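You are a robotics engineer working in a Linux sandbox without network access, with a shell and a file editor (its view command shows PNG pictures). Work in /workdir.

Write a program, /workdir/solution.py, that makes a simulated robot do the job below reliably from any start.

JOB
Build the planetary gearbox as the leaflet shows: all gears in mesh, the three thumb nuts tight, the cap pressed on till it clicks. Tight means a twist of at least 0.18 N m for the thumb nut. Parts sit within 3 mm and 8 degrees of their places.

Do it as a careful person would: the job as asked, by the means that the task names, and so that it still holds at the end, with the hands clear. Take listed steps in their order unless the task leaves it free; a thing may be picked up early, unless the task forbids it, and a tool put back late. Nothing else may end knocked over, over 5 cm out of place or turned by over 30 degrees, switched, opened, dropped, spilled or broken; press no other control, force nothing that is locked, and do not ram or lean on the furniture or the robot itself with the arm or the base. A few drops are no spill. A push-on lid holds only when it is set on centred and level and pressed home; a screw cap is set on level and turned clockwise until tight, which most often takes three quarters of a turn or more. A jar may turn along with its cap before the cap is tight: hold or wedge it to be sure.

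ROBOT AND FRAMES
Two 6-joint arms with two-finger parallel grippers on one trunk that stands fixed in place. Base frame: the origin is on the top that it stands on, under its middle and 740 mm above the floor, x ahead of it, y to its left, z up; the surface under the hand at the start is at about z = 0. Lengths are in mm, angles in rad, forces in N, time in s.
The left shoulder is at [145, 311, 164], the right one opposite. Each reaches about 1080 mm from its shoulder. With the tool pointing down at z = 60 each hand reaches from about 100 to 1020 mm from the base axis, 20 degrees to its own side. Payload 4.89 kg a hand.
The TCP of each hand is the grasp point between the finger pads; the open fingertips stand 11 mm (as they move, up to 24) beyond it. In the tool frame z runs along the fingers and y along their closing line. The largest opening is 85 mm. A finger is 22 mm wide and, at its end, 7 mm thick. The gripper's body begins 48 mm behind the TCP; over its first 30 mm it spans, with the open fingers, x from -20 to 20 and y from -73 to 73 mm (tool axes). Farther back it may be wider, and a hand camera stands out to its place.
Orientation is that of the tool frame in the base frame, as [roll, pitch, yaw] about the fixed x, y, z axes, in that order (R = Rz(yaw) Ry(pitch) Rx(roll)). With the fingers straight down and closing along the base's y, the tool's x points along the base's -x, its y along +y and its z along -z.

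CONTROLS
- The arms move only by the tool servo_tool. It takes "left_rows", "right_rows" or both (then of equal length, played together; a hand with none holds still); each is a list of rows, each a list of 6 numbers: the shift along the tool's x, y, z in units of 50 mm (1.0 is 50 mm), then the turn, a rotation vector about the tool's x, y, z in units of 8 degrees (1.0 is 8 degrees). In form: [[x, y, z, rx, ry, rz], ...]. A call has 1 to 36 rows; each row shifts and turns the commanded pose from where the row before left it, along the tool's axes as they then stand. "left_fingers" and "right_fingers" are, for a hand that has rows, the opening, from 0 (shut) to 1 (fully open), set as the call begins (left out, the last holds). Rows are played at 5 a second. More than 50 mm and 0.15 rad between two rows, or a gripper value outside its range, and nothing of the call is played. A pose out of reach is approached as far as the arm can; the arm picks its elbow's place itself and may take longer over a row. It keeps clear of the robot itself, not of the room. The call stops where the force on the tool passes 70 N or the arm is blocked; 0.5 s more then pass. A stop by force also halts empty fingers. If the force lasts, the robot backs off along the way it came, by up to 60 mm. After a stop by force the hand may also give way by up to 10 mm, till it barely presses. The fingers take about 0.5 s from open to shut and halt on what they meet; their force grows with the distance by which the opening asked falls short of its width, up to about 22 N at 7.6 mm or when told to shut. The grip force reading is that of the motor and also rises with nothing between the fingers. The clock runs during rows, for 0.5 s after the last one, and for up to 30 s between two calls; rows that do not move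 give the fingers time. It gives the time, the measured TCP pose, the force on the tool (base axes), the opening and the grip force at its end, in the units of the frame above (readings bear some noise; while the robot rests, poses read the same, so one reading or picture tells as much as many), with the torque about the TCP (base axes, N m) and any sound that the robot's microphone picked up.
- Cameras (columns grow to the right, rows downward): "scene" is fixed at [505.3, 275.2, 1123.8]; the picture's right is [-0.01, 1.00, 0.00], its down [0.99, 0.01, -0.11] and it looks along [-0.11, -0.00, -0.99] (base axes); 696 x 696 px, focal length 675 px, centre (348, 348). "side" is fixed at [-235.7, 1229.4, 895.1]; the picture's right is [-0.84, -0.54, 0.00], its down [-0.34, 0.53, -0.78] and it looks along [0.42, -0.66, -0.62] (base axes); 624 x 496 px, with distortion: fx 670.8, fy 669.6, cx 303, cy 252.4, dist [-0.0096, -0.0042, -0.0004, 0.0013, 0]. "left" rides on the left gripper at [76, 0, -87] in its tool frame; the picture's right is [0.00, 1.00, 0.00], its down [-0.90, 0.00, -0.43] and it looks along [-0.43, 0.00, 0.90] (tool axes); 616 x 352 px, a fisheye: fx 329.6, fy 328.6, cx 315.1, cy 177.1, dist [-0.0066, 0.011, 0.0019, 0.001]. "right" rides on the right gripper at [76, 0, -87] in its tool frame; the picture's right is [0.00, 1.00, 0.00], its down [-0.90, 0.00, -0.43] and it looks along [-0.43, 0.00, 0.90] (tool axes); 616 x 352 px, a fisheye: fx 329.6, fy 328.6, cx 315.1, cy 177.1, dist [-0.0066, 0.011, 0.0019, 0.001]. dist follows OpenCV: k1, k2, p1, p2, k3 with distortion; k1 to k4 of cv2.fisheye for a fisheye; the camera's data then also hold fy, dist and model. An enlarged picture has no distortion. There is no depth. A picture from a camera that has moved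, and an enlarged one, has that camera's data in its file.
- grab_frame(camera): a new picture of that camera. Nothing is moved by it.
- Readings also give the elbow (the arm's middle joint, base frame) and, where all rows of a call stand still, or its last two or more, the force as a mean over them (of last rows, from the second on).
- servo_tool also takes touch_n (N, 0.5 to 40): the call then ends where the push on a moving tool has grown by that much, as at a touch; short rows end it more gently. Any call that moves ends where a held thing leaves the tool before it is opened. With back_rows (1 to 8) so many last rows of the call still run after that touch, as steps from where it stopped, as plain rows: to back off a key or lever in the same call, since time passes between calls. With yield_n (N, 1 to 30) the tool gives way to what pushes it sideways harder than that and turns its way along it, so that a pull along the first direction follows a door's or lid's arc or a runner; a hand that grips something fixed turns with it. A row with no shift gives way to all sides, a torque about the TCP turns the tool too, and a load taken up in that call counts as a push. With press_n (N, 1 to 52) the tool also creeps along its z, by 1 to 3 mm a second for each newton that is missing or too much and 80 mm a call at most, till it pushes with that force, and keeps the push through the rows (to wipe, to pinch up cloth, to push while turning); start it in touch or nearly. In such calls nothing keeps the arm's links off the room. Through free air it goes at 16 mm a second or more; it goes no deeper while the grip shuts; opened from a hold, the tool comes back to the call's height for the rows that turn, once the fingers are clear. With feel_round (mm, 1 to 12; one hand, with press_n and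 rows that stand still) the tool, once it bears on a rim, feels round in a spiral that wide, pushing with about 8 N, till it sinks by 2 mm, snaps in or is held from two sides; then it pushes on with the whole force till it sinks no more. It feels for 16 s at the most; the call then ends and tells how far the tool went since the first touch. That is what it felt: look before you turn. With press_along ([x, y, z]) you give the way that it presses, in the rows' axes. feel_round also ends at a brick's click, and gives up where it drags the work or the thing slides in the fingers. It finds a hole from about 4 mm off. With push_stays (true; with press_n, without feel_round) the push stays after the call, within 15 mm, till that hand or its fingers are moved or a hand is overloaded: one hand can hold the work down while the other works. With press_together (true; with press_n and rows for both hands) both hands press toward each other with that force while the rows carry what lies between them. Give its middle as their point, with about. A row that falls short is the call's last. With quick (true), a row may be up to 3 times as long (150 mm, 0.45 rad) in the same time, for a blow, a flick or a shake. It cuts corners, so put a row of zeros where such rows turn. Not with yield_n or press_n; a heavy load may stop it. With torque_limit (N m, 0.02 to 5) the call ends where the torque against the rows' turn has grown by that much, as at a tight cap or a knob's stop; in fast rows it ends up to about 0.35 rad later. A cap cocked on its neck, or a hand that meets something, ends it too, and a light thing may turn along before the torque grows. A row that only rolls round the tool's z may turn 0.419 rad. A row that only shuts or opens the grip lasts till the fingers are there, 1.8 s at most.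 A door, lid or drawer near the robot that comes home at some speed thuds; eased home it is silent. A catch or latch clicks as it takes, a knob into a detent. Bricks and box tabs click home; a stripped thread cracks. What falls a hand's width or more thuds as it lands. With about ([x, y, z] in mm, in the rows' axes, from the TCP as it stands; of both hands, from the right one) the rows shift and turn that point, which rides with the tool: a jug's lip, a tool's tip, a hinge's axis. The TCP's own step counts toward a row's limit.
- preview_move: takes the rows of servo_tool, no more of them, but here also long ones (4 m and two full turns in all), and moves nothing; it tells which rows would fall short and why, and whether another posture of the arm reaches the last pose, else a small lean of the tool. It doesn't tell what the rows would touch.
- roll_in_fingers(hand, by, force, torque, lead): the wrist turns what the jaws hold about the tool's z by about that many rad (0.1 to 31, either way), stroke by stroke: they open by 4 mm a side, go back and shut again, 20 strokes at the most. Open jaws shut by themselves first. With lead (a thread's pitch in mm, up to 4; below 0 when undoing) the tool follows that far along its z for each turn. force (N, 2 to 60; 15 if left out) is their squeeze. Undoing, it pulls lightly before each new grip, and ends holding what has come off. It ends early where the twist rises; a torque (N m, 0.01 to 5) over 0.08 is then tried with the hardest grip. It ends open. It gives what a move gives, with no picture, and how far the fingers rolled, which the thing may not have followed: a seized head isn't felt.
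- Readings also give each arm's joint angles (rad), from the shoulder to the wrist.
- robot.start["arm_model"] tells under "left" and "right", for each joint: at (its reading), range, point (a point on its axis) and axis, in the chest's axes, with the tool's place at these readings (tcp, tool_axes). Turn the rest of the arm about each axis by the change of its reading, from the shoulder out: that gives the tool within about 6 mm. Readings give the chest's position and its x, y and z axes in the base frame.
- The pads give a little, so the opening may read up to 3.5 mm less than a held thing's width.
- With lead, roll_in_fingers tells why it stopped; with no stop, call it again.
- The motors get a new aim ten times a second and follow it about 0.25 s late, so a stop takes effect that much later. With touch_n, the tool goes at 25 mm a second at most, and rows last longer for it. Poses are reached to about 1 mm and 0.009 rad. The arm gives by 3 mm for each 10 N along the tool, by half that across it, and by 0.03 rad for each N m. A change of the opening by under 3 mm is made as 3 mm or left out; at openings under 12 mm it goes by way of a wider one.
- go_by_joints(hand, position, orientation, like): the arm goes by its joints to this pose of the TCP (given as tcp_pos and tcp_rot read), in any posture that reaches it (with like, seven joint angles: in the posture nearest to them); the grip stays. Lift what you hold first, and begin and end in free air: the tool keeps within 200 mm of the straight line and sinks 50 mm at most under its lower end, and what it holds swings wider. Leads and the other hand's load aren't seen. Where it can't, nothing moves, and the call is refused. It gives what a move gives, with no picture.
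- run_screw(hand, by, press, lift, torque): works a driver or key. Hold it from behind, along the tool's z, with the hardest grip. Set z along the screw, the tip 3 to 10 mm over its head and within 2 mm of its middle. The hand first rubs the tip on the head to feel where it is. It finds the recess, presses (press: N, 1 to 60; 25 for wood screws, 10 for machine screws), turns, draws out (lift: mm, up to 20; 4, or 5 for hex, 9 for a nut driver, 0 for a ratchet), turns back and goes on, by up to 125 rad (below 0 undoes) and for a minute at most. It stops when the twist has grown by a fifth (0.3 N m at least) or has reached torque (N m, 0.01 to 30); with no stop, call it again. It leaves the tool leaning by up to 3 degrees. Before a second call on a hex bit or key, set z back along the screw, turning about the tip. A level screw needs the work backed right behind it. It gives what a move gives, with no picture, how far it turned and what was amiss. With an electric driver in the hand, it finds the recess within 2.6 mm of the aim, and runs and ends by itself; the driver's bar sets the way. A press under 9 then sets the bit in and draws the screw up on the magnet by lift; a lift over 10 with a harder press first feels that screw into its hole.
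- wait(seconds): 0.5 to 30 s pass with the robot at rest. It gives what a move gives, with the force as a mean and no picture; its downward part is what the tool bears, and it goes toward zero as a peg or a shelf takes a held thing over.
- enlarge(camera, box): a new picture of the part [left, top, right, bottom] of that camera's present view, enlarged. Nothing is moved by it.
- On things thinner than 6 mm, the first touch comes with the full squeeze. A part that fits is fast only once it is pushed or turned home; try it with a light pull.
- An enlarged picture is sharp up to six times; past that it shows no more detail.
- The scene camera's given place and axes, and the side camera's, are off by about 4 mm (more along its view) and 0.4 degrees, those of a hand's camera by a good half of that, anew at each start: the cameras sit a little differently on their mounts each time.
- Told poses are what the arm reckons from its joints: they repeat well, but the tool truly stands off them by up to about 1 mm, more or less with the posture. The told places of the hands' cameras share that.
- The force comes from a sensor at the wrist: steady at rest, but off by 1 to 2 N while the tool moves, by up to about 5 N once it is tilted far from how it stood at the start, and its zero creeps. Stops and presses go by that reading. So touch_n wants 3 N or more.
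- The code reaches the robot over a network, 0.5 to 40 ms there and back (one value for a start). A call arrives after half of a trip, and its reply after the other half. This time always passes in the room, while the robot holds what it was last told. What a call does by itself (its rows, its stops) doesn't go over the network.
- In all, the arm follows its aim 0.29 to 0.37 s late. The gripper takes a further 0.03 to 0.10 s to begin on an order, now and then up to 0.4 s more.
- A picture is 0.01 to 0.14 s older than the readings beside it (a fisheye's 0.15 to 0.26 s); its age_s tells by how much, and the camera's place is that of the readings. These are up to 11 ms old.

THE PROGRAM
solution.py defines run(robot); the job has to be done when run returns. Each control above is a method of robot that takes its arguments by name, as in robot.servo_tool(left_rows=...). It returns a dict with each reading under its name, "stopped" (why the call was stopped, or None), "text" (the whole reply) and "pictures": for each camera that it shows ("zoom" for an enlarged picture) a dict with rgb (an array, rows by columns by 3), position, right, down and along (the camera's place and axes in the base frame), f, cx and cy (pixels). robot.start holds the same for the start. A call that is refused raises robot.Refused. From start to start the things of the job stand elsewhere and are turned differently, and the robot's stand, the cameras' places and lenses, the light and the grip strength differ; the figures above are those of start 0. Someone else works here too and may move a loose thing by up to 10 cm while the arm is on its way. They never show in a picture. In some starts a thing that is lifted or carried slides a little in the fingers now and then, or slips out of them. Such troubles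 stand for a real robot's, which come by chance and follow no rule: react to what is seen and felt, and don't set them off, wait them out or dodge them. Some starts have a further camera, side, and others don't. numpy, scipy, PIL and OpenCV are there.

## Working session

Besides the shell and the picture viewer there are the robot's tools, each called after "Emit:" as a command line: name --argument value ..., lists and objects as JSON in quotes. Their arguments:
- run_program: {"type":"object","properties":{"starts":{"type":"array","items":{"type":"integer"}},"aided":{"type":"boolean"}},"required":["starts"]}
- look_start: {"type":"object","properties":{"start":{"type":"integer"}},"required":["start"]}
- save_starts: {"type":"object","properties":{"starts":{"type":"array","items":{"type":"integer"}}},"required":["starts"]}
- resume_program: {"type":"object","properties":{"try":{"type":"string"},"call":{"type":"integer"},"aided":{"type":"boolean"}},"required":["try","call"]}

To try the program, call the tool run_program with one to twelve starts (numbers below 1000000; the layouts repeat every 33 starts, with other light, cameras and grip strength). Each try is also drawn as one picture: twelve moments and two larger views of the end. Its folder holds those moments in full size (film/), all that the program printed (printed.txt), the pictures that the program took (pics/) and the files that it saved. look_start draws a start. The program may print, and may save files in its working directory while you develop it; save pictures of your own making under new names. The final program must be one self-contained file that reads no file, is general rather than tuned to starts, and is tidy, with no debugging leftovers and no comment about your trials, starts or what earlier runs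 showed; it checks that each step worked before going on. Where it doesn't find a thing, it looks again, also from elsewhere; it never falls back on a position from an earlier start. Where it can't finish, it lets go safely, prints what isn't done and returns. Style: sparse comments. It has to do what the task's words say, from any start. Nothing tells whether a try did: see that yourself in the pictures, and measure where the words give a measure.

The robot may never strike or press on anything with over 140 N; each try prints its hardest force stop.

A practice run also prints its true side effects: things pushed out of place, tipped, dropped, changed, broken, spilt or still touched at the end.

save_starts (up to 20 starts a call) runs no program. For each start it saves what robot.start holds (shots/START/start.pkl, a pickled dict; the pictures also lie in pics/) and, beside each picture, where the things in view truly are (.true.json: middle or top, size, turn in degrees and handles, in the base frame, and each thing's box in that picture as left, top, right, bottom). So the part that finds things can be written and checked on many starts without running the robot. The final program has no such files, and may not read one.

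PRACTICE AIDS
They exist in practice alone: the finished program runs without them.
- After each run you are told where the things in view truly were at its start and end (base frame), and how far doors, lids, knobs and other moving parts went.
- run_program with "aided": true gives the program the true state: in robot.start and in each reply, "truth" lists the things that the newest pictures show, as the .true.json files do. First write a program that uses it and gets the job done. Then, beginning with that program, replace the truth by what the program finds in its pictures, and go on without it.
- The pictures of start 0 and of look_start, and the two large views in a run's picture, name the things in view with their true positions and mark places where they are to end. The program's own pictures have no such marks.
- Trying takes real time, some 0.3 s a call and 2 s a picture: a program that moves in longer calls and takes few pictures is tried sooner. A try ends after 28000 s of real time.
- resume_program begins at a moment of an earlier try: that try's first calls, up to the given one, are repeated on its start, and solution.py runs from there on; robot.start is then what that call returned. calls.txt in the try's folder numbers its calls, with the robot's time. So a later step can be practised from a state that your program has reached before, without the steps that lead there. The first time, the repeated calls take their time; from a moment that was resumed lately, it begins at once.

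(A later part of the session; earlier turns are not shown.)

```bash
cd /workdir && wc -l src/*.py && cat src/k_job.py
```

```text
   90 src/a_geo.py
  124 src/b_shape.py
  116 src/c_parts.py
  187 src/d_view.py
   89 src/e_reach.py
  168 src/f_arm.py
  133 src/g_bench.py
  223 src/h_cell.py
  101 src/i_gearbox.py
  176 src/j_hands.py
  234 src/k_job.py
   47 src/z_dev.py
 1688 total


# ---------------------------------------------------------------- the job

class Step(NamedTuple):
    """A part goes to a place in its host's frame, and first meets something that far above it."""
    name: str
    host: str
    at: np.ndarray
    entry: float


STEPS = [Step('bearing', 'base', 38.4 * UP, 5),
         Step('output carrier', 'base', 21.5 * UP, 25),
         Step('ring', 'base', 45.8 * UP, 62.6),
         *[Step('planet', 'output carrier', pin, 17.4) for pin in polar(29.8, PINS, 30.5)],
         Step('middle carrier', 'output carrier', 30.5 * UP, 15.1),
         Step('ring', 'base', 70 * UP, 38.4),
         *[Step('planet', 'middle carrier', pin, 17.4) for pin in polar(29.8, PINS, 23.8)],
         Step('sun', 'middle carrier', 23.8 * UP, 15.1),
         Step('lid', 'base', 94.2 * UP, 38),
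         Step('bearing', 'lid', 10 * UP, 28),
         *[Step('nut', 'base', post, 9.6) for post in polar(60, POSTS, 99)],
         Step('crank', 'sun', 36.2 * UP, 20),
         Step('cap', 'sun', 48.2 * UP, 8)]
TOO_TIGHT = 1.3
LOBE, PITCH, FREE_TURN, TORQUE = np.pi / 4, 1.0, 11 * np.pi, 0.3


class Job(Hands):
    def __init__(self, robot):
        super().__init__(robot)
        self.gearbox = None

    def prepare(self):
        self.hunt(lambda: self.named('base'))
        if not self.named('base'):
            raise Trouble('the base was not found')
        for arm in self.arms:
            if not arm.calibrated:
                self.calibrate(arm)
        self.gearbox = Gearbox(self)

    def fetch(self, step, moves_left=2):
        """Takes a part for the step so that it can be fitted, and gives the arm that holds it."""
        self.hunt(lambda: self.named(step.name, False))
        if not self.named(step.name, False):
            raise Trouble(f'no {step.name} was found')
        grip, (seats, unlike) = GRIPS[step.name][0], self.gearbox.seats(step)
        tools, choices = grip.tools(), []
        fitting = {arm: (self.effort(arm, seats[:, None] @ tools + 4 * RAISE, grip.width + 6.5, None)
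                         + unlike[:, None]).min(0) for arm in self.arms}
        unavoidable = min(cost.min() for cost in fitting.values())
        for arm, thing in itertools.product(self.arms, self.named(step.name, False)):
            cost = self.effort(arm, thing.pose @ tools, grip.width + 13, thing) + fitting[arm] - unavoidable
            choices.append((cost.min(), arm, thing, tools[cost.argmin()]))
        cost, arm, thing, tool = min(choices, key=lambda choice: choice[0])
        log('fetch', step.name, arm.name, thing.place, 'cost', cost, 'unavoidable', unavoidable, [round(c[0], 2) for c in choices])  # dev
        if cost > TOO_TIGHT and moves_left:
            self.bring_out(thing, min(self.arms, key=lambda arm: fitting[arm].min()))
            return self.fetch(step, moves_left - 1)
        self.pick(arm, thing, grip, tool)
        return arm

    def bring_out(self, thing, fitter):
        """Moves a part from where it cannot be taken for fitting."""
        choices = []
        for arm, grip, lean in itertools.product(self.arms, GRIPS[thing.name], np.radians(np.arange(-48, 49, 16))):
            tools = grip.tools(lean)
            cost = self.effort(arm, thing.pose @ tools, grip.width + 13, thing) + 0.6 * lean ** 2
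            choices.append((cost.min(), arm, grip, tools[cost.argmin()]))
        cost, arm, grip, tool = min(choices, key=lambda choice: choice[0])
        log('bring out', thing.name, arm.name, cost, lean_of(tool) / DEG)  # dev
        self.pick(arm, thing, grip, tool)
        self.put_down(arm, {arm, fitter})

    def aim(self, arm, step):
        """Brings the load over its seat, and gives the tool's pose with the load seated."""
        seats, unlike = self.gearbox.seats(step)
        tools = seats @ inverse(arm.hold)
        best = (self.effort(arm, tools + 4 * RAISE, arm.gripped + 6.5, arm.load) + unlike).argmin()
        top = max(part.cloud[:, 2].max() for part in self.gearbox.parts)
        self.approach(arm, tools[best], max(step.entry + 40, top + 16 - seats[best][2, 3]))
        if step.name == 'crank':
            arm.move(shifted(arm.goal, 26 * arm.goal[:3, 1]), 9, rest=2)
        self.check_hold(arm)
        seats, _ = self.gearbox.seats(step, self.gearbox.measure(arm, self.gearbox.last(step.host)))
        target = min(seats @ inverse(arm.hold), key=lambda T: np.linalg.norm((T - tools[best])[:3, :3]))
        if flat_gap(target[:3, 3], tools[best][:3, 3]) > 15:
            raise Trouble(f'the place of the {step.name} has moved')
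        return target

    def lower(self, arm, target, entry, force=9):
        """Feels the load down to the target, and rocks it where it catches; tells whether it got there."""
        axis = apply(target @ arm.hold, 0 * UP)
        twist = min(6 * DEG, 1.4 / arm.load.shape.radius) * bool(arm.load.shape.fold)
        arm.play(straight(arm.goal, at_height(target, arm.goal[2, 3] - 3), 5, even)
                 + straight(at_height(target, arm.goal[2, 3] - 3), shifted(target, UP * (entry + 5)), 12, even))
        for reach in (0, 0.8, 1.2, 1.8):
            if arm.width < arm.gripped - 5:
                break
            if reach:
                here = at_height(target, arm.goal[2, 3])
                arm.press([shifted(turned_about(here, axis, UP * twist * np.sin(1.5 * a)), polar(reach, a))
                           for a in np.arange(1, 17) * np.pi / 4] + [here], 4)
            arm.move(shifted(target, -0.8 * UP), 2, touch_n=force)
            log('  lower', reach, 'left', arm.pose[:3, 3] - target[:3, 3])  # dev
            if arm.pose[2, 3] - target[2, 3] < 1:
                return True
        return False

    def is_seated(self, arm, thing, step, seat):
        """Looks at the part, whose seat is given in the base's frame, and notes where it really is."""
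        view = self.gearbox.locate(arm)
        thing.pose = seat = self.gearbox.pose @ seat
        if thing.size < 30:
            view = arm.look(thing.middle, thing.size + 14)
        view.past(self.things, thing)
        spread, best = (0.3, 0.3, 2, 1, 1, 5 * bool(thing.shape.fold)), (seat, 0)
        for heights in ([0, 2.5], np.arange(5, step.entry + 4, 2.5)):
            if best[1] < 0.5:
                guesses = itertools.product(heights, np.arange(0, LOBE, 0.16) if thing.name == 'nut' else [0])
                best = max([best, *(fit(thing.shape, view, seat @ upright(UP * z, a), spread) for z, a in guesses)],
                           key=lambda match: match[1])
        T, score = best
        log('inspect', keep('inspect', view, kind=thing.name, pose=T), thing.name, score, T[:3, 3] - seat[:3, 3], rotvec(T @ inverse(seat)) / DEG)  # dev
        if score > 0.35 and T[2, 3] > seat[2, 3] + 2.4:
            thing.pose = T
            return False
        return True

    def push(self, arm, point, opening, force):
        """Pushes down at the point with the fingertips; tells whether something clicked."""
        target = downward(point + UP * tip_length(opening), yaw_of(arm.goal))
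        arm.move(shifted(target, UP * 25), opening=opening, rest=3)
        arm.move(shifted(target, UP * 8), 5, touch_n=6)
        arm.move(shifted(target, -UP * 4), 1.5, touch_n=5)
        arm.press([arm.goal] * 6, force)
        log('  pushed', arm.pose[:3, 3] - target[:3, 3], arm.sounds)  # dev
        arm.move(shifted(target, UP * 45), rest=2)

    def stroke_range(self, arm):
        """How far the wrist can turn back and on, in whole lobes of the nut."""
        ends = []
        for way in (-1, 1):
            angles = way * LOBE * np.arange(25) / 3
            strain = self.strain(arm, [arm.goal @ upright(yaw=a) for a in angles], 34, 5, arm.load)
            fine = np.logical_and.accumulate(strain < max(strain[0], 0.3) + 0.3)
            ends.append(angles[fine][::3][-1])
        return ends

    def tighten(self, arm):
        """Runs the nut most of the way down in quick strokes, then turns it until it is tight."""
        start, (back, on) = arm.goal, self.stroke_range(arm)
        log('range', back / DEG, on / DEG)  # dev
        angle, turned = 0.0, 0.0

        def turning(a, b, ahead=0.0):
            depth = ahead + PITCH * turned / (2 * np.pi)
            return [start @ upright(UP * depth, a + t * (b - a)) for t in np.r_[0, even(int(abs(b - a) / 0.4) + 1)]]
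        while turned < FREE_TURN - 0.1 and on > back:
            end = min(on, angle + FREE_TURN - turned)
            if end > angle and not arm.play(turning(angle, end, 1.3), torque_limit=0.25):
                break
            turned, angle = turned + end - angle, back
            arm.play(turning(end, end), arm.gripped + 8.5, rest=1)
            arm.play(turning(end, back))
            arm.play([arm.goal], 0, rest=1)
        for by in (5, 3, 3, 3, 6, 6, 6, 6):
            arm.roll(by=by, lead=PITCH, torque=TORQUE)
            log('  roll', arm.pose[:3, 3], yaw_of(arm.pose) / DEG, arm.stopped, extra(arm.text))  # dev
            if 'torque asked' in (arm.stopped or ''):
                return True
        return False

    def fit_part(self, step):
        arm = next((arm for arm in self.arms if arm.load), None) or self.fetch(step)
        thing, target = arm.load, self.aim(arm, step)
        seat, sounds = inverse(self.gearbox.pose) @ target @ arm.hold, len(arm.sounds)
        short = {'bearing': 2.3, 'nut': 7.5, 'cap': 2.5}.get(step.name, 0)
        if not self.lower(arm, shifted(target, UP * short), step.entry - short):
            raise Trouble(f'the {step.name} did not go in')
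        if step.name == 'nut':
            arm.move(target, 1, touch_n=4)
            log('  nut on', arm.pose[:3, 3] - target[:3, 3])  # dev
            self.tighten(arm)
        self.let_go(arm, 50)
        seated = self.is_seated(arm, thing, step, seat)
        for force in {'bearing': [12], 'cap': [30, 45]}.get(step.name, []):
            self.push(arm, apply(self.gearbox.pose @ seat, UP * thing.shape.height), 15 * (step.host == 'lid'), force)
            seated = self.is_seated(arm, thing, step, seat)
            if 'snap' in arm.sounds[sounds:]:
                break
        if not seated:
            raise Trouble(f'the {step.name} is not seated')
        self.gearbox.add(thing)

    def recover(self):
        for arm in self.arms:
            if arm.goal[2, 3] < 190:
                arm.move(at_height(arm.goal, 200), 9, rest=2)
            if arm.load and arm.width < 2:
                self.things.remove(arm.load)
                arm.load = None
                arm.move(at_height(arm.goal, 330), opening=85, rest=3)
                self.scan(arm)

    def attempt(self, task, *arguments):
        for tries_left in range(6, -1, -1):
            try:
                return task(*arguments)
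            except (Trouble, self.robot.Refused) as trouble:
                log('TROUBLE', trouble)  # dev
                self.recover()
                if not tries_left:
                    raise Trouble(trouble)


def run(robot):
    if robot.start['clock'] > 5 and 'probe' in globals(): return probe(robot)  # dev
    robot = Counted(robot)  # dev
    job, done = Job(robot), 0
    try:
        done = restore(job)  # dev
        if not done:  # dev
            job.attempt(job.survey)
            job.attempt(job.prepare)
        for step in STEPS[done:]:
            checkpoint(job, done)  # dev
            job.attempt(job.fit_part, step)
            done += 1
    except (Trouble, robot.Refused) as trouble:
        print(f'Stopped because {trouble}. Not fitted:', ', '.join(step.name for step in STEPS[done:]))
    job.recover()
```

```bash
cd /workdir && cat src/j_hands.py
```

```text
# ---------------------------------------------------------------- handling the parts

class Grip(NamedTuple):
    """Fingertips at a height of the part, on a width, for each (x, y, side of the hand camera) in spots."""
    height: float
    width: float
    spots: np.ndarray

    def tools(self, lean=0.0):
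        """The tool's poses in the part's frame."""
        slant = frame(R=turn([0, lean, 0])) @ frame((-11 * np.sin(-lean), 0, 0))
        raised = 11 * abs(np.sin(lean)) * (1 - abs(np.sin(lean)))
        return np.array([downward((x, y, self.height + raised), yaw) @ slant @ frame(-UP * tip_length(self.width))
                         for x, y, yaw in self.spots])


def all_round(step=15, first=0.0, x=0.0):
    return np.array([(x, 0, yaw) for yaw in np.radians(np.arange(first, 360, step))])


ON_WALL = np.array([(*polar(48.5, angle)[:2], angle + side * np.pi / 2) for side in (-1, 1)
                    for angle in np.add.outer(POSTS, np.radians([30, 40, 60, 80, 90])).ravel()])

# The first grip is the one for fitting; any may serve to move the part on the bench.
GRIPS = {'bearing': [Grip(2.8, 28, all_round()), Grip(1.2, 28, all_round())],
         'output carrier': [Grip(33, 12, all_round())],
         'middle carrier': [Grip(26.3, 12, all_round())],
         'ring': [Grip(8.8, 12.95, ON_WALL)],
         'planet': [Grip(11.3, 16, all_round()), Grip(1.5, 34.4, all_round(30))],
         'sun': [Grip(22, 11.6, all_round(30))],
         'lid': [Grip(6.8, 38, all_round())],
         'nut': [Grip(8, 24.4, all_round(45, 22.5))],
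         'crank': [Grip(3, 22, all_round(180)), Grip(12, 14, all_round(x=36))],
         'cap': [Grip(2.5, 18, all_round())]}
FREE_HEIGHT = 75
RAISE = np.outer([0, 0, 1, 0], [0, 0, 0, 1])


class Hands(Cell):
    """Picks parts up and puts them down."""

    def __init__(self, robot):
        super().__init__(robot)
        self.refused = []

    def effort(self, arm, poses, opening, thing):
        """What it takes to come down to each tool pose; about 1 where it gets too tight."""
        unlike, which = np.unique(np.round(poses, 3).reshape(-1, 4, 4) + 0.0, axis=0, return_inverse=True)
        total = np.maximum(self.strain(arm, unlike, opening, 5, thing),
                           self.strain(arm, unlike + 90 * RAISE, opening, 5, thing))
        total += (np.hypot(*(unlike[:, :2, 3] - arm.foot[:2]).T) / 1400) ** 2
        for pose in [pose for name, pose in self.refused if name == arm.name]:
            total += 2 * squeeze(np.linalg.norm((unlike - pose) * [60, 60, 60, 1], axis=(1, 2)), 120)
        return total[which].reshape(np.shape(poses)[:-2])

    def refuse(self, arm, pose):
        self.refused.append((arm.name, pose))
        raise Trouble(f'the {arm.name} arm cannot work there')

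    def approach(self, arm, pose, by, opening=None):
        """Goes to that far above the pose, and makes sure that the arm can come down to it."""
        above = shifted(pose, UP * by)
        try:
            self.travel(arm, above, [pose], opening)
        except Trouble:
            if arm.load and arm.width < 2:
                raise
            self.refuse(arm, pose)
        if not arm.can_follow(straight(above, shifted(pose, -3 * UP), 15, even)):
            self.refuse(arm, pose)

    def locate(self, arm, thing, span):
        """Measures the pose of a loose thing; forgets the thing if it is not there."""
        view = arm.look(thing.middle, thing.size + span).past(self.things, thing)
        shape, spin = thing.shape, 4 * bool(thing.shape.fold)
        T = search(shape, view, [thing.pose], span)[0][1]
        T, score = fit(shape, view, T, (3, 3, 4, 2, 2, spin))
        if score < 0.6:
            _, again = recognise(thing.name, view, thing.middle, span + 10)
            T, score = max((T, score), fit(shape, view, again, (3, 3, 4, 2, 2, spin)), key=lambda match: match[1])
        middle = view.on_plane(view.project(apply(T, UP * shape.height / 2)), shape.height / 2)
        flat, flat_score = fit(shape, view, upright(middle * [1, 1, 0], yaw_of(T)), (2, 2, 0.4, 0, 0, spin))
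        log('locate', keep('locate', view, kind=thing.name, pose=flat), thing.name, score, flat_score, 'moved', flat[:3, 3] - thing.place, 'free z', T[2, 3], 'tilt', tilt_of(T) / DEG, flat[:3, 3], yaw_of(flat) / DEG)  # dev
        if max(score, flat_score) < least_score(thing.name):
            self.things.remove(thing)
            raise Trouble(f'the {thing.name} is not where it was seen')
        lies_flat = flat_score > score - 0.04 or (abs(T[2, 3]) < 2.5 and tilt_of(T) < 2 * DEG)
        thing.pose = flat if lies_flat else T

    def pick(self, arm, thing, grip, tool):
        """Takes the thing with the tool at this pose in its frame, and lifts it clear."""
        top = thing.cloud[:, 2].max()
        tips = apply(thing.pose @ tool, UP * tip_length(grip.width))[2]
        self.approach(arm, thing.pose @ tool, max(FREE_HEIGHT, top + 30) - tips, grip.width + 13)
        self.scan(arm)
        if thing not in self.things:
            raise Trouble(f'the {thing.name} has been moved')
        for span, by in ((22, top + 10 - tips), (9, 0)):
            before = thing.pose @ tool
            self.locate(arm, thing, span)
            turns = [upright(yaw=a) for a in np.linspace(0, 2 * np.pi, thing.shape.fold or 72, endpoint=False)]
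            thing.pose = min(thing.pose @ turns, key=lambda T: np.linalg.norm((T @ tool - before)[:3, :3]))
            if np.linalg.norm((thing.pose @ tool - before) * [40, 40, 40, 1]) > 15:
                raise Trouble(f'the {thing.name} has been moved')
            target = shifted(thing.pose @ tool, UP * by)
            over = at_height(target, arm.goal[2, 3] - 2)
            if not arm.play(straight(arm.goal, over, 5, even) + straight(over, target, 4, even), rest=2, touch_n=6):
                raise Trouble(f'the fingers met something at the {thing.name}')
        arm.play([arm.goal], 0, rest=3)
        if not -3.8 < arm.width - grip.width < 1.5:
            arm.play([arm.goal], max(grip.width, arm.width) + 13, rest=2)
            raise Trouble(f'the fingers missed the {thing.name}')
        hold = inverse(arm.pose) @ thing.pose
        hold[1, 3] = inverse(tool)[1, 3]
        arm.load, arm.hold, arm.gripped = thing, hold, grip.width
        clear = shifted(arm.goal, UP * 14)
        if not arm.play(straight(arm.goal, clear, 5, even) + straight(clear, shifted(arm.goal, UP * FREE_HEIGHT), 16),
                        rest=2):
            raise Trouble(f'the {thing.name} could not be lifted: {arm.stopped}')
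        self.check_hold(arm)

    def check_hold(self, arm):
        """Measures how the load sits in the fingers."""
        thing = arm.load
        view = arm.look(thing.middle, thing.size + 7)
        shape, prior, axes = thing.shape, view.tool @ arm.hold, view.tool[:3, :3]
        pivot, spin = apply(inverse(arm.hold), UP * 20), bool(shape.fold)
        T, score = fit(shape, view, prior, (0.8, 0.4, 0.3, 0.3, 0.7, 3 * spin), axes, pivot=pivot)
        guesses = [turned_about(shifted(prior, axes[:, 2] * z), apply(prior, pivot), axes[:, 1] * lean * DEG)
                   for z in (0, 4) for lean in (-12, -6, 0, 6, 12)]
        slid, better = fit(shape, view, search(shape, view, guesses, 6, coloured=False)[0][1],
                           (5, 0.5, 5, 1, 8, 6 * spin), axes, prior=prior, pivot=pivot)
        log('hold', keep('hold', view, kind=thing.name, pose=T, prior=prior, width=arm.width), thing.name, score, better, *[np.r_[(apply(X, pivot) - apply(prior, pivot)) @ axes, rotvec(X @ inverse(prior)) @ axes / DEG] for X in (T, slid)])  # dev
        if max(score, better) < 0.3:
            raise Trouble(f'the {thing.name} does not sit in the fingers as it did')
        thing.pose = slid if better > score + 0.05 else T
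        arm.hold = inverse(view.tool) @ thing.pose

    def let_go(self, arm, rise):
        thing = arm.load
        thing.pose, arm.load = arm.pose @ arm.hold, None
        arm.play([arm.goal], arm.gripped + 6.5, rest=3)
        clear = shifted(arm.goal, UP * min(rise, 24))
        arm.play(straight(arm.goal, clear, 6, even) + straight(clear, shifted(arm.goal, UP * rise)), rest=2)

    def free_spots(self, thing, arms):
        """Places on the bench with room for the thing, which these arms reach with ease."""
        spots = np.mgrid[150:600:25, -550:551:25, 0:1].reshape(3, -1).T.astype(float)
        cost = 2 * squeeze(self.clutter.gap(spots + 20 * UP) - thing.size, 90)
        for other in self.things:
            if other is not thing:
                size = BOARD.radius if other.fitted else other.size
                cost += 2 * squeeze(np.hypot(*(spots - other.middle).T[:2]) - size - thing.size, 40)
        for arm in arms:
            poses = [downward(spot + 25 * UP, heading(spot - arm.foot) - arm.side * np.pi / 2) for spot in spots]
            cost += self.strain(arm, poses, 30, 5, thing) + squeeze(np.linalg.norm(spots - arm.foot, axis=1) - 240, 120)
        cost += np.linalg.norm(spots - thing.place, axis=1) / 4000
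        best = np.argsort(cost)[:24:2]
        return spots[best], cost[best]

    def put_down(self, arm, fitter):
        """Sets the load upright on a free spot of the bench, where the fitter can take it."""
        thing, grip = arm.load, GRIPS[arm.load.name][0]
        spots, cost = self.free_spots(thing, {arm, fitter})
        poses = np.array([[upright(spot, yaw) for yaw in np.arange(12) * 30 * DEG] for spot in spots])
        tools = poses @ inverse(arm.hold)
        cost = cost[:, None] + self.effort(arm, tools, arm.gripped + 7, thing)
        cost += self.effort(fitter, poses[:, :, None] @ grip.tools(), grip.width + 13, thing).min(2)
        target = tools[np.unravel_index(cost.argmin(), cost.shape)]
        log('put down', thing.name, cost.min(), target[:3, 3])  # dev
        self.approach(arm, target, FREE_HEIGHT)
        arm.move(shifted(target, UP * 12), 5, touch_n=6)
        arm.move(shifted(target, -UP * 0.8), 1.5, touch_n=4)
        self.let_go(arm, FREE_HEIGHT)
```

```bash
cd /workdir && cat src/h_cell.py src/i_gearbox.py
```

```text
# ---------------------------------------------------------------- the work cell

KIT = {'base': 1, 'bearing': 2, 'output carrier': 1, 'middle carrier': 1, 'ring': 2, 'planet': 6, 'sun': 1,
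       'lid': 1, 'nut': 3, 'crank': 1, 'cap': 1}
HIGH = 420
LOOKOUTS = [(690, 170, 300), (320, 140, 270), (430, 400, 270), (560, 520, 270)]
MORE_LOOKOUTS = [(400, 720, 250), (160, 790, 270), (130, 110, 220), (640, 330, 300), (480, 0, 180)]


def squeeze(gap, wanted):
    """0 while there is room to spare, 1 at contact."""
    return np.clip(1 - gap / wanted, 0, None) ** 2


def as_balls(P):
    return np.c_[P, np.zeros(len(P))]


class Cell:
    """Both arms, the cameras and what is known of the bench."""

    def __init__(self, robot):
        self.robot = robot
        self.arms = [Arm(robot, 'left'), Arm(robot, 'right')]
        self.cameras = [FixedCamera(robot, name) for name in ('scene', 'side') if name in robot.start['pictures']]
        self.things, self.strangers, self.clutter = [], [], Clutter()

    def other(self, arm):
        return self.arms[arm is self.arms[0]]

    def named(self, name, fitted=None):
        return [thing for thing in self.things if thing.name == name and fitted in (None, thing.fitted)]

    def missing(self):
        return [name for name, count in KIT.items() if len(self.named(name)) < count]

    def strain(self, arm, poses, opening, wanted=15, spared=None, beside=None):
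        """How near each pose comes to a limit or an obstacle; the other arm counts where it stands if beside."""
        posture, boxes, other = arm.posture(poses), hand_boxes(opening), self.other(arm).posture()
        robot = np.vstack([MAST, other.balls[0], other.hand[0]] if beside else [MAST, other.balls[0, :6]])
        total = squeeze(posture.joint_room, 20) + squeeze(posture.own_gap(boxes), 25)
        total += squeeze(posture.gap(boxes, robot) + 5, 30)
        poses, places = posture.poses, posture.poses[:, :3, 3]
        corners = np.array([corner for box in boxes for corner in itertools.product(*box.T)])
        corners = corners @ poses[:, :3, :3].transpose(0, 2, 1) + places[:, None]
        links = posture.balls[:, 6:]
        total += squeeze(self.clutter.gap(corners).min(1) + 8, 40)
        total += squeeze((self.clutter.gap(links[..., :3]) - links[..., 3]).min(1) + 12, 30)
        gaps = np.full(len(poses), 1e3)
        for thing in self.things:
            if thing is not spared and thing is not arm.load:
                near = np.linalg.norm(places - thing.middle, axis=1) < thing.size + 110
                gaps[near] = np.minimum(gaps[near], box_gap(poses[near], boxes, as_balls(thing.cloud)))
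        built = [thing.cloud[thing.cloud[:, 2] > 95] for thing in self.things if thing.fitted]
        total += 0.5 * squeeze(ball_gap(links[:, :4], as_balls(np.vstack([np.zeros((0, 3)), *built]))), 15)
        return total + squeeze(gaps, wanted)

    def load_strain(self, arm, poses):
        if not arm.load:
            return 0.0
        poses = np.array(poses) @ arm.hold
        box = np.array([[arm.load.shape.cloud.min(0), arm.load.shape.cloud.max(0)]])
        others = np.vstack([thing.cloud for thing in self.things if thing is not arm.load])
        rim = arm.load.shape.cloud[::4] @ poses[:, :3, :3].transpose(0, 2, 1) + poses[:, None, :3, 3]
        return squeeze(box_gap(poses, box, as_balls(others)), 14) + squeeze(self.clutter.gap(rim).min(1) + 8, 40)

    def route(self, arm, target, beside=False):
        """The cheapest way to the target, as (strain on the way, poses)."""
        start = arm.goal

        def strain(poses):
            return self.strain(arm, poses, max(arm.opening, arm.width), beside=beside) + self.load_strain(arm, poses)

        def length(corners):
            return np.linalg.norm(np.diff(np.array(corners)[:, :3, 3], axis=0), axis=1).sum()
        level = max(start[2, 3], target[2, 3])
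        ways = [[start, target]]
        for z in {level, level + 50, max(level, 330), max(level, HIGH)}:
            a, b = at_height(start, z), at_height(target, z)
            direct = arm.sweep(a, b)
            halfway = direct[len(direct) // 2]
            ways.append([start, a, b, target])
            for shift in polar(np.array([[110], [260]]), np.arange(8) * np.pi / 4).reshape(-1, 3):
                via = shifted(halfway, shift)
                swing = np.diff(arm.posture([halfway, via]).heading)[0]
                ways.append([start, a, turned_about(via, via[:3, 3], UP * swing), b, target])
        unavoidable, best = strain([start, target]).max(), (np.inf, np.inf, None)
        for corners in sorted(ways, key=length):
            if length(corners) / 1500 >= best[0]:
                break
            path = [T for a, b in itertools.pairwise(corners) if not np.allclose(a, b) for T in arm.sweep(a, b)]
            extra = max(strain(path or [target]).max() - unavoidable, 0)
            best = min(best, (extra + length(corners) / 1500, extra, path or [target]), key=lambda way: way[0])
        return best[1:]

    def travel(self, arm, target, then=(), opening=None):
        """Goes to the target, with the other arm clear of the way and of the poses that follow."""
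        if opening is not None:
            arm.opening = opening
        extra, path = self.route(arm, target)
        log('travel', arm.name, target[:3, 3], 'yaw', yaw_of(target) / DEG, 'extra', extra, len(path))  # dev
        if extra > 1.5:
            raise Trouble(f'the {arm.name} arm has no clear way')
        self.make_room(arm, [*path[::2], target, *then])
        if not arm.play(path, opening, rest=2) or np.linalg.norm(arm.pose[:3, 3] - target[:3, 3]) > 6:
            raise Trouble(f'the {arm.name} arm did not get there: {arm.stopped}')

    def make_room(self, arm, poses):
        other, work, boxes = self.other(arm), arm.posture(poses), hand_boxes(50)

        def crowding(pose):
            posture = other.posture(pose)
            return squeeze(work.gap(boxes, np.vstack([posture.balls[0, 6:], posture.hand[0]])).min() + 5, 40)
        best = (crowding(other.goal), None)
        if best[0] < 0.1:
            return
        roll = wrap(yaw_of(other.goal) - other.posture().heading[0] - np.pi).clip(-1.6, 1.6)
        parks = []
        for r, bearing in itertools.product((470, 600), other.side * np.radians(np.arange(-30, 150, 12))):
            place = other.foot + polar(r, bearing, 390)
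            park = downward(place, other.posture(downward(place)).heading[0] + np.pi + roll)
            cost = crowding(park) + self.strain(other, park, other.width)[0]
            parks.append((cost + 0.05 * abs(other.side * bearing - 0.3), park))
        for cost, park in sorted(parks, key=lambda choice: choice[0])[:8]:
            if cost < best[0]:
                extra, path = self.route(other, park, beside=True)
                best = min(best, (cost + 2 * extra, path), key=lambda choice: choice[0])
        log('park', other.name, best[0], None if best[1] is None else best[1][-1][:3, 3])  # dev
        if best[1] and not other.play(best[1]):
            raise Trouble(f'the {other.name} arm could not make room: {other.stopped}')

    def scan(self, camera):
        """Takes a wide picture and brings the list of things up to date with it."""
        view = camera.look_round()
        keep('wide ' + camera.name, view)  # dev
        self.clutter.carve(view)
        for thing in [t for t in self.things if not t.fitted and t not in [arm.load for arm in self.arms]]:
            if camera in self.arms and view.covers(thing.cloud).all() and view.share('wood', thing.cloud) > 0.9:
                log('gone', thing.name, thing.place)  # dev
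                self.things.remove(thing)
        for point, radius, names in patches(view):
            tried = sum(flat_gap(point, place) < 20 and names == guess for place, guess in self.strangers)
            if tried < 2 and not any(thing.covers(view, point) for thing in self.things):
                self.examine(camera, point, radius, names)

    def examine(self, camera, point, radius, names):
        size = max(SHAPES[name].radius for name in names)
        view = camera.look(point, max(radius, size) * 1.15 + 14)
        results = [(*recognise(name, view, point, 8 + radius / 2), name) for name in names]
        score, pose, name = max(results, key=lambda result: result[0])
        log('examine', keep('examine', view, point=point, radius=radius, names=names, pose=pose, kind=name), camera.name, point, [(r[2], round(r[0], 2)) for r in results], pose[:3, 3], yaw_of(pose) / DEG)  # dev
        if score < least_score(name):
            self.strangers.append((point, names))
        elif all(flat_gap(twin.place, pose[:3, 3]) > twin.shape.radius + 10 for twin in self.named(name)):
            self.things.append(Thing(name, pose))
            self.clutter.forget(self.things[-1])

    def survey(self):
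        for arm in self.arms:
            arm.move(at_height(arm.goal, HIGH))
        for arm in sorted(self.arms, key=lambda arm: -arm.side * arm.pose[1, 3]):
            arm.play(arm.sweep(arm.goal, self.lookout(arm, *LOOKOUTS[-1])))
        for arm in self.arms:
            for spot in LOOKOUTS:
                arm.play(arm.sweep(arm.goal, self.lookout(arm, *spot)), rest=2)
                self.scan(arm)
        self.scan(self.cameras[0])
        self.hunt(lambda: not self.missing())

    @staticmethod
    def lookout(arm, x, y, yaw):
        return downward((x, arm.side * y, HIGH), arm.side * yaw * DEG)

    def hunt(self, found):
        """Looks from one place after another until found() holds."""
        for spot, arm in itertools.product(MORE_LOOKOUTS + LOOKOUTS, self.arms):
            self.strangers.clear()
            for camera in self.cameras:
                if not found():
                    self.scan(camera)
            if found():
                return
            target = self.lookout(arm, *spot)
            if self.strain(arm, target, 85)[0] + self.route(arm, target)[0] < 0.4:
                self.travel(arm, target)
                self.scan(arm)

    def calibrate(self, arm):
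        """Finds how the hand camera sits on its mount by looking at the base from several sides."""
        base = self.named('base')[0]
        keys = np.vstack([polar(50, np.arange(9) * 40 * DEG, 45), polar(60, POSTS, 108)])
        ahead, sights = arm.posture(downward(base.place)).heading[0], []
        for roll, z, lean in [(-140, 160, (0, 0)), (-90, 170, (20, 0)), (-45, 240, (0, 0)), (0, 170, (0, 18)),
                              (45, 170, (-20, 0)), (90, 170, (0, -12)), (140, 160, (0, 0))]:
            pose = downward((*base.place[:2], z), ahead + np.pi - arm.side * roll * DEG)
            pose = turned_about(pose, base.middle + 30 * UP, pose[:3, :2] @ np.radians(lean))
            pose = min((pose, shifted(pose, 70 * UP)), key=lambda T: self.strain(arm, T, 85)[0].round(1))
            if self.strain(arm, pose, 85)[0] > 0.4:
                continue
            self.travel(arm, pose, opening=85)
            view = arm.look(base.middle + 10 * UP, 88)
            _, T = search(base.shape, view, [base.pose @ upright(yaw=k * 2 * DEG) for k in range(-2, 3)], 20)[0]
            T, score = fit(base.shape, view, T, (4, 4, 4, 0.6, 0.6, 2), reaches=(2.5, 1.6, 1, 0.6, 0.4, 0.3))
            log('calib', keep('calib', view, pose=T, kind='base'), score, T[:3, 3], rotvec(T) / DEG)  # dev
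            if score > 0.3:
                sights.append((view, view.project(apply(T, keys))))
        if len(sights) < 3:
            self.things.remove(base)
            raise Trouble('the base is not where it was seen')

        def errors(x):
            for view, _ in sights:
                view.eye, view.axes = arm.camera_at(view.tool, x[:6])
            points = apply(upright(x[6:9], x[9]), keys)
            misses = [(view.project(points) - uv).ravel() / view.scale(base.middle) for view, uv in sights]
            return np.r_[np.concatenate(misses) / 0.3, x[:3] / 3, x[3:6] / 0.3, x[8] / 0.4]
        solved = least_squares(errors, np.r_[arm.mount, base.place, yaw_of(base.pose)], loss='soft_l1')
        arm.mount, arm.calibrated = solved.x[:6], True
        base.pose = max((upright(solved.x[6:9], solved.x[9] + k * 120 * DEG) for k in range(3)), key=lambda T: sum(
            agreement(view, *view.trace(T, BOARD.points, BOARD.tangents), 1.5) for view, _ in sights))
        log('mount', arm.name, solved.x, solved.x[9] / DEG, 'rms', 0.3 * solved.fun[:-7].reshape(len(sights), -1).std(1))  # dev


# ---------------------------------------------------------------- the gearbox as built so far

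HOUSING = ('base', 'bearing', 'ring', 'lid')


class Gearbox:
    """The fitted parts. Its housing is matched to pictures as one shape."""
    radius, height, marks = 70, 109, []

    def __init__(self, cell):
        self.cell, self.parts = cell, cell.named('base')[:1]

    @property
    def pose(self):
        return self.parts[0].pose

    def move_to(self, pose):
        for part in self.parts:
            part.pose = pose @ part.seat

    def add(self, part):
        part.seat = inverse(self.pose) @ part.pose
        self.parts.append(part)

    def last(self, *names):
        return [part for part in self.parts if part.name in names][-1]

    def housing(self):
        return [part for part in self.parts if part.name in HOUSING]

    def edges(self, eye):
        points, tangents = [], []
        for part in self.housing():
            P, along = part.shape.edges(apply(inverse(part.seat), eye))
            for other in self.housing():
                if other is not part:
                    seen = ~other.hides(apply(part.pose, P), apply(self.pose, eye))
                    P, along = P[seen], along[seen]
            points.append(apply(part.seat, P))
            tangents.append(along @ part.seat[:3, :3].T)
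        return np.vstack(points), np.vstack(tangents)

    def locate(self, arm):
        """Measures where the gearbox stands, and gives the picture."""
        for radius, span, yaws in ((84, 10, range(-6, 7, 3)), (120, 35, range(-21, 22, 3)),
                                   (210, 120, range(-60, 60, 3))):
            view = arm.look(apply(self.pose, 70 * UP), radius).past(self.cell.things, *self.housing())
            level = at_height(self.pose, 0)
            _, T = search(self, view, [level @ upright(yaw=a * DEG) for a in yaws], span)[0]
            T, score = max((fit(self, view, T, (2, 2, 0.4, 0, 0, 1.5), pivot=70 * UP) for T in (level, T)),
                           key=lambda match: match[1])
            log('gearbox', keep('gearbox', view, things=[(t.name, t.pose) for t in self.cell.things], pose=T), score, T[:3, 3], yaw_of(T) / DEG, 'moved', T[:3, 3] - self.pose[:3, 3])  # dev
            if score > 0.42:
                self.move_to(T)
                return view
        raise Trouble('the gearbox is not where it was')

    def follow_turn(self, view, ratios, step):
        """Finds how far parts have turned; ratios gives each one's turn round the main axis and its own."""
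        def seat(part, angle):
            return upright(yaw=ratios[part][0] * angle) @ part.seat @ upright(yaw=ratios[part][1] * angle)
        for angles in (step * np.arange(-120, 121), step * np.arange(-8, 8.1, 0.5)):
            edges = {part: view.past(self.cell.things, part).edges(part.shape, part.pose) for part in ratios}
            edges = {part: seen for part, seen in edges.items() if len(seen[0])}
            scores = np.array([sum(len(P) * agreement(view, *view.trace(self.pose @ seat(part, a), P, along), 1)
                                   for part, (P, along) in edges.items()) for a in angles], float)
            peak = (abs(angles - angles[scores.argmax()]) < 6 * step) * (scores - 0.8 * scores.max()).clip(1e-9)
            angle = np.average(angles, weights=peak) if edges else 0.0
            log('  turn', [p.name for p in ratios][0], angle / DEG, scores.max() / (1e-9 + sum(len(e[0]) for e in edges.values())), sum(len(e[0]) for e in edges.values()))  # dev
            for part in ratios:
                part.seat = seat(part, angle)
            self.move_to(self.pose)

    def measure(self, arm, host):
        """Looks at the gearbox and gives the true pose of the part that takes the next one."""
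        view = self.locate(arm)
        if host.name in HOUSING:
            return host.pose
        riders = self.parts[self.parts.index(host):]
        if host.name == 'sun':
            self.follow_turn(view, {part: (1, 0) for part in riders if part.name in ('sun', 'crank')}, 0.25 * DEG)
        else:
            self.follow_turn(view, {host: (1, 0), **{p: (1, -3) for p in riders if p.name == 'planet'}}, 0.5 * DEG)
        T, score = fit(host.shape, view.past(self.cell.things, host), host.pose, (0.4, 0.4, 0.1, 0, 0, 0.3),
                       reaches=(0.8, 0.5, 0.3))
        log('  host', host.name, score, T[:3, 3] - host.place, wrap(yaw_of(T) - yaw_of(host.pose)) / DEG, 'c', yaw_of(host.seat) / DEG)  # dev
        return T

    def seats(self, step, host_pose=None):
        """The poses in which the part fits, and for each how far it is from the one that the leaflet shows."""
        host = self.last(step.host)
        turned = yaw_of(host.seat)
        yaw, period = {'planet': (15 * DEG - 2 * turned, 30), 'middle carrier': (4 * turned, 30),
                       'sun': (4 * turned, 30), 'crank': (turned, 60), 'output carrier': (0, 120),
                       'ring': (0, 120), 'lid': (0, 120)}.get(step.name, (0, 15))
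        yaws, fold = yaw + np.radians(np.arange(0, 360, period)), SHAPES[step.name].fold
        unlike = abs(wrap(yaws, 2 * np.pi / fold)).clip(0, 0.5) if 0 < fold <= 6 else 0 * yaws
        place = apply(host.pose if host_pose is None else host_pose, step.at)
        return np.array([upright(place, yaw_of(self.pose) + a) for a in yaws]), unlike - unlike.min()
```

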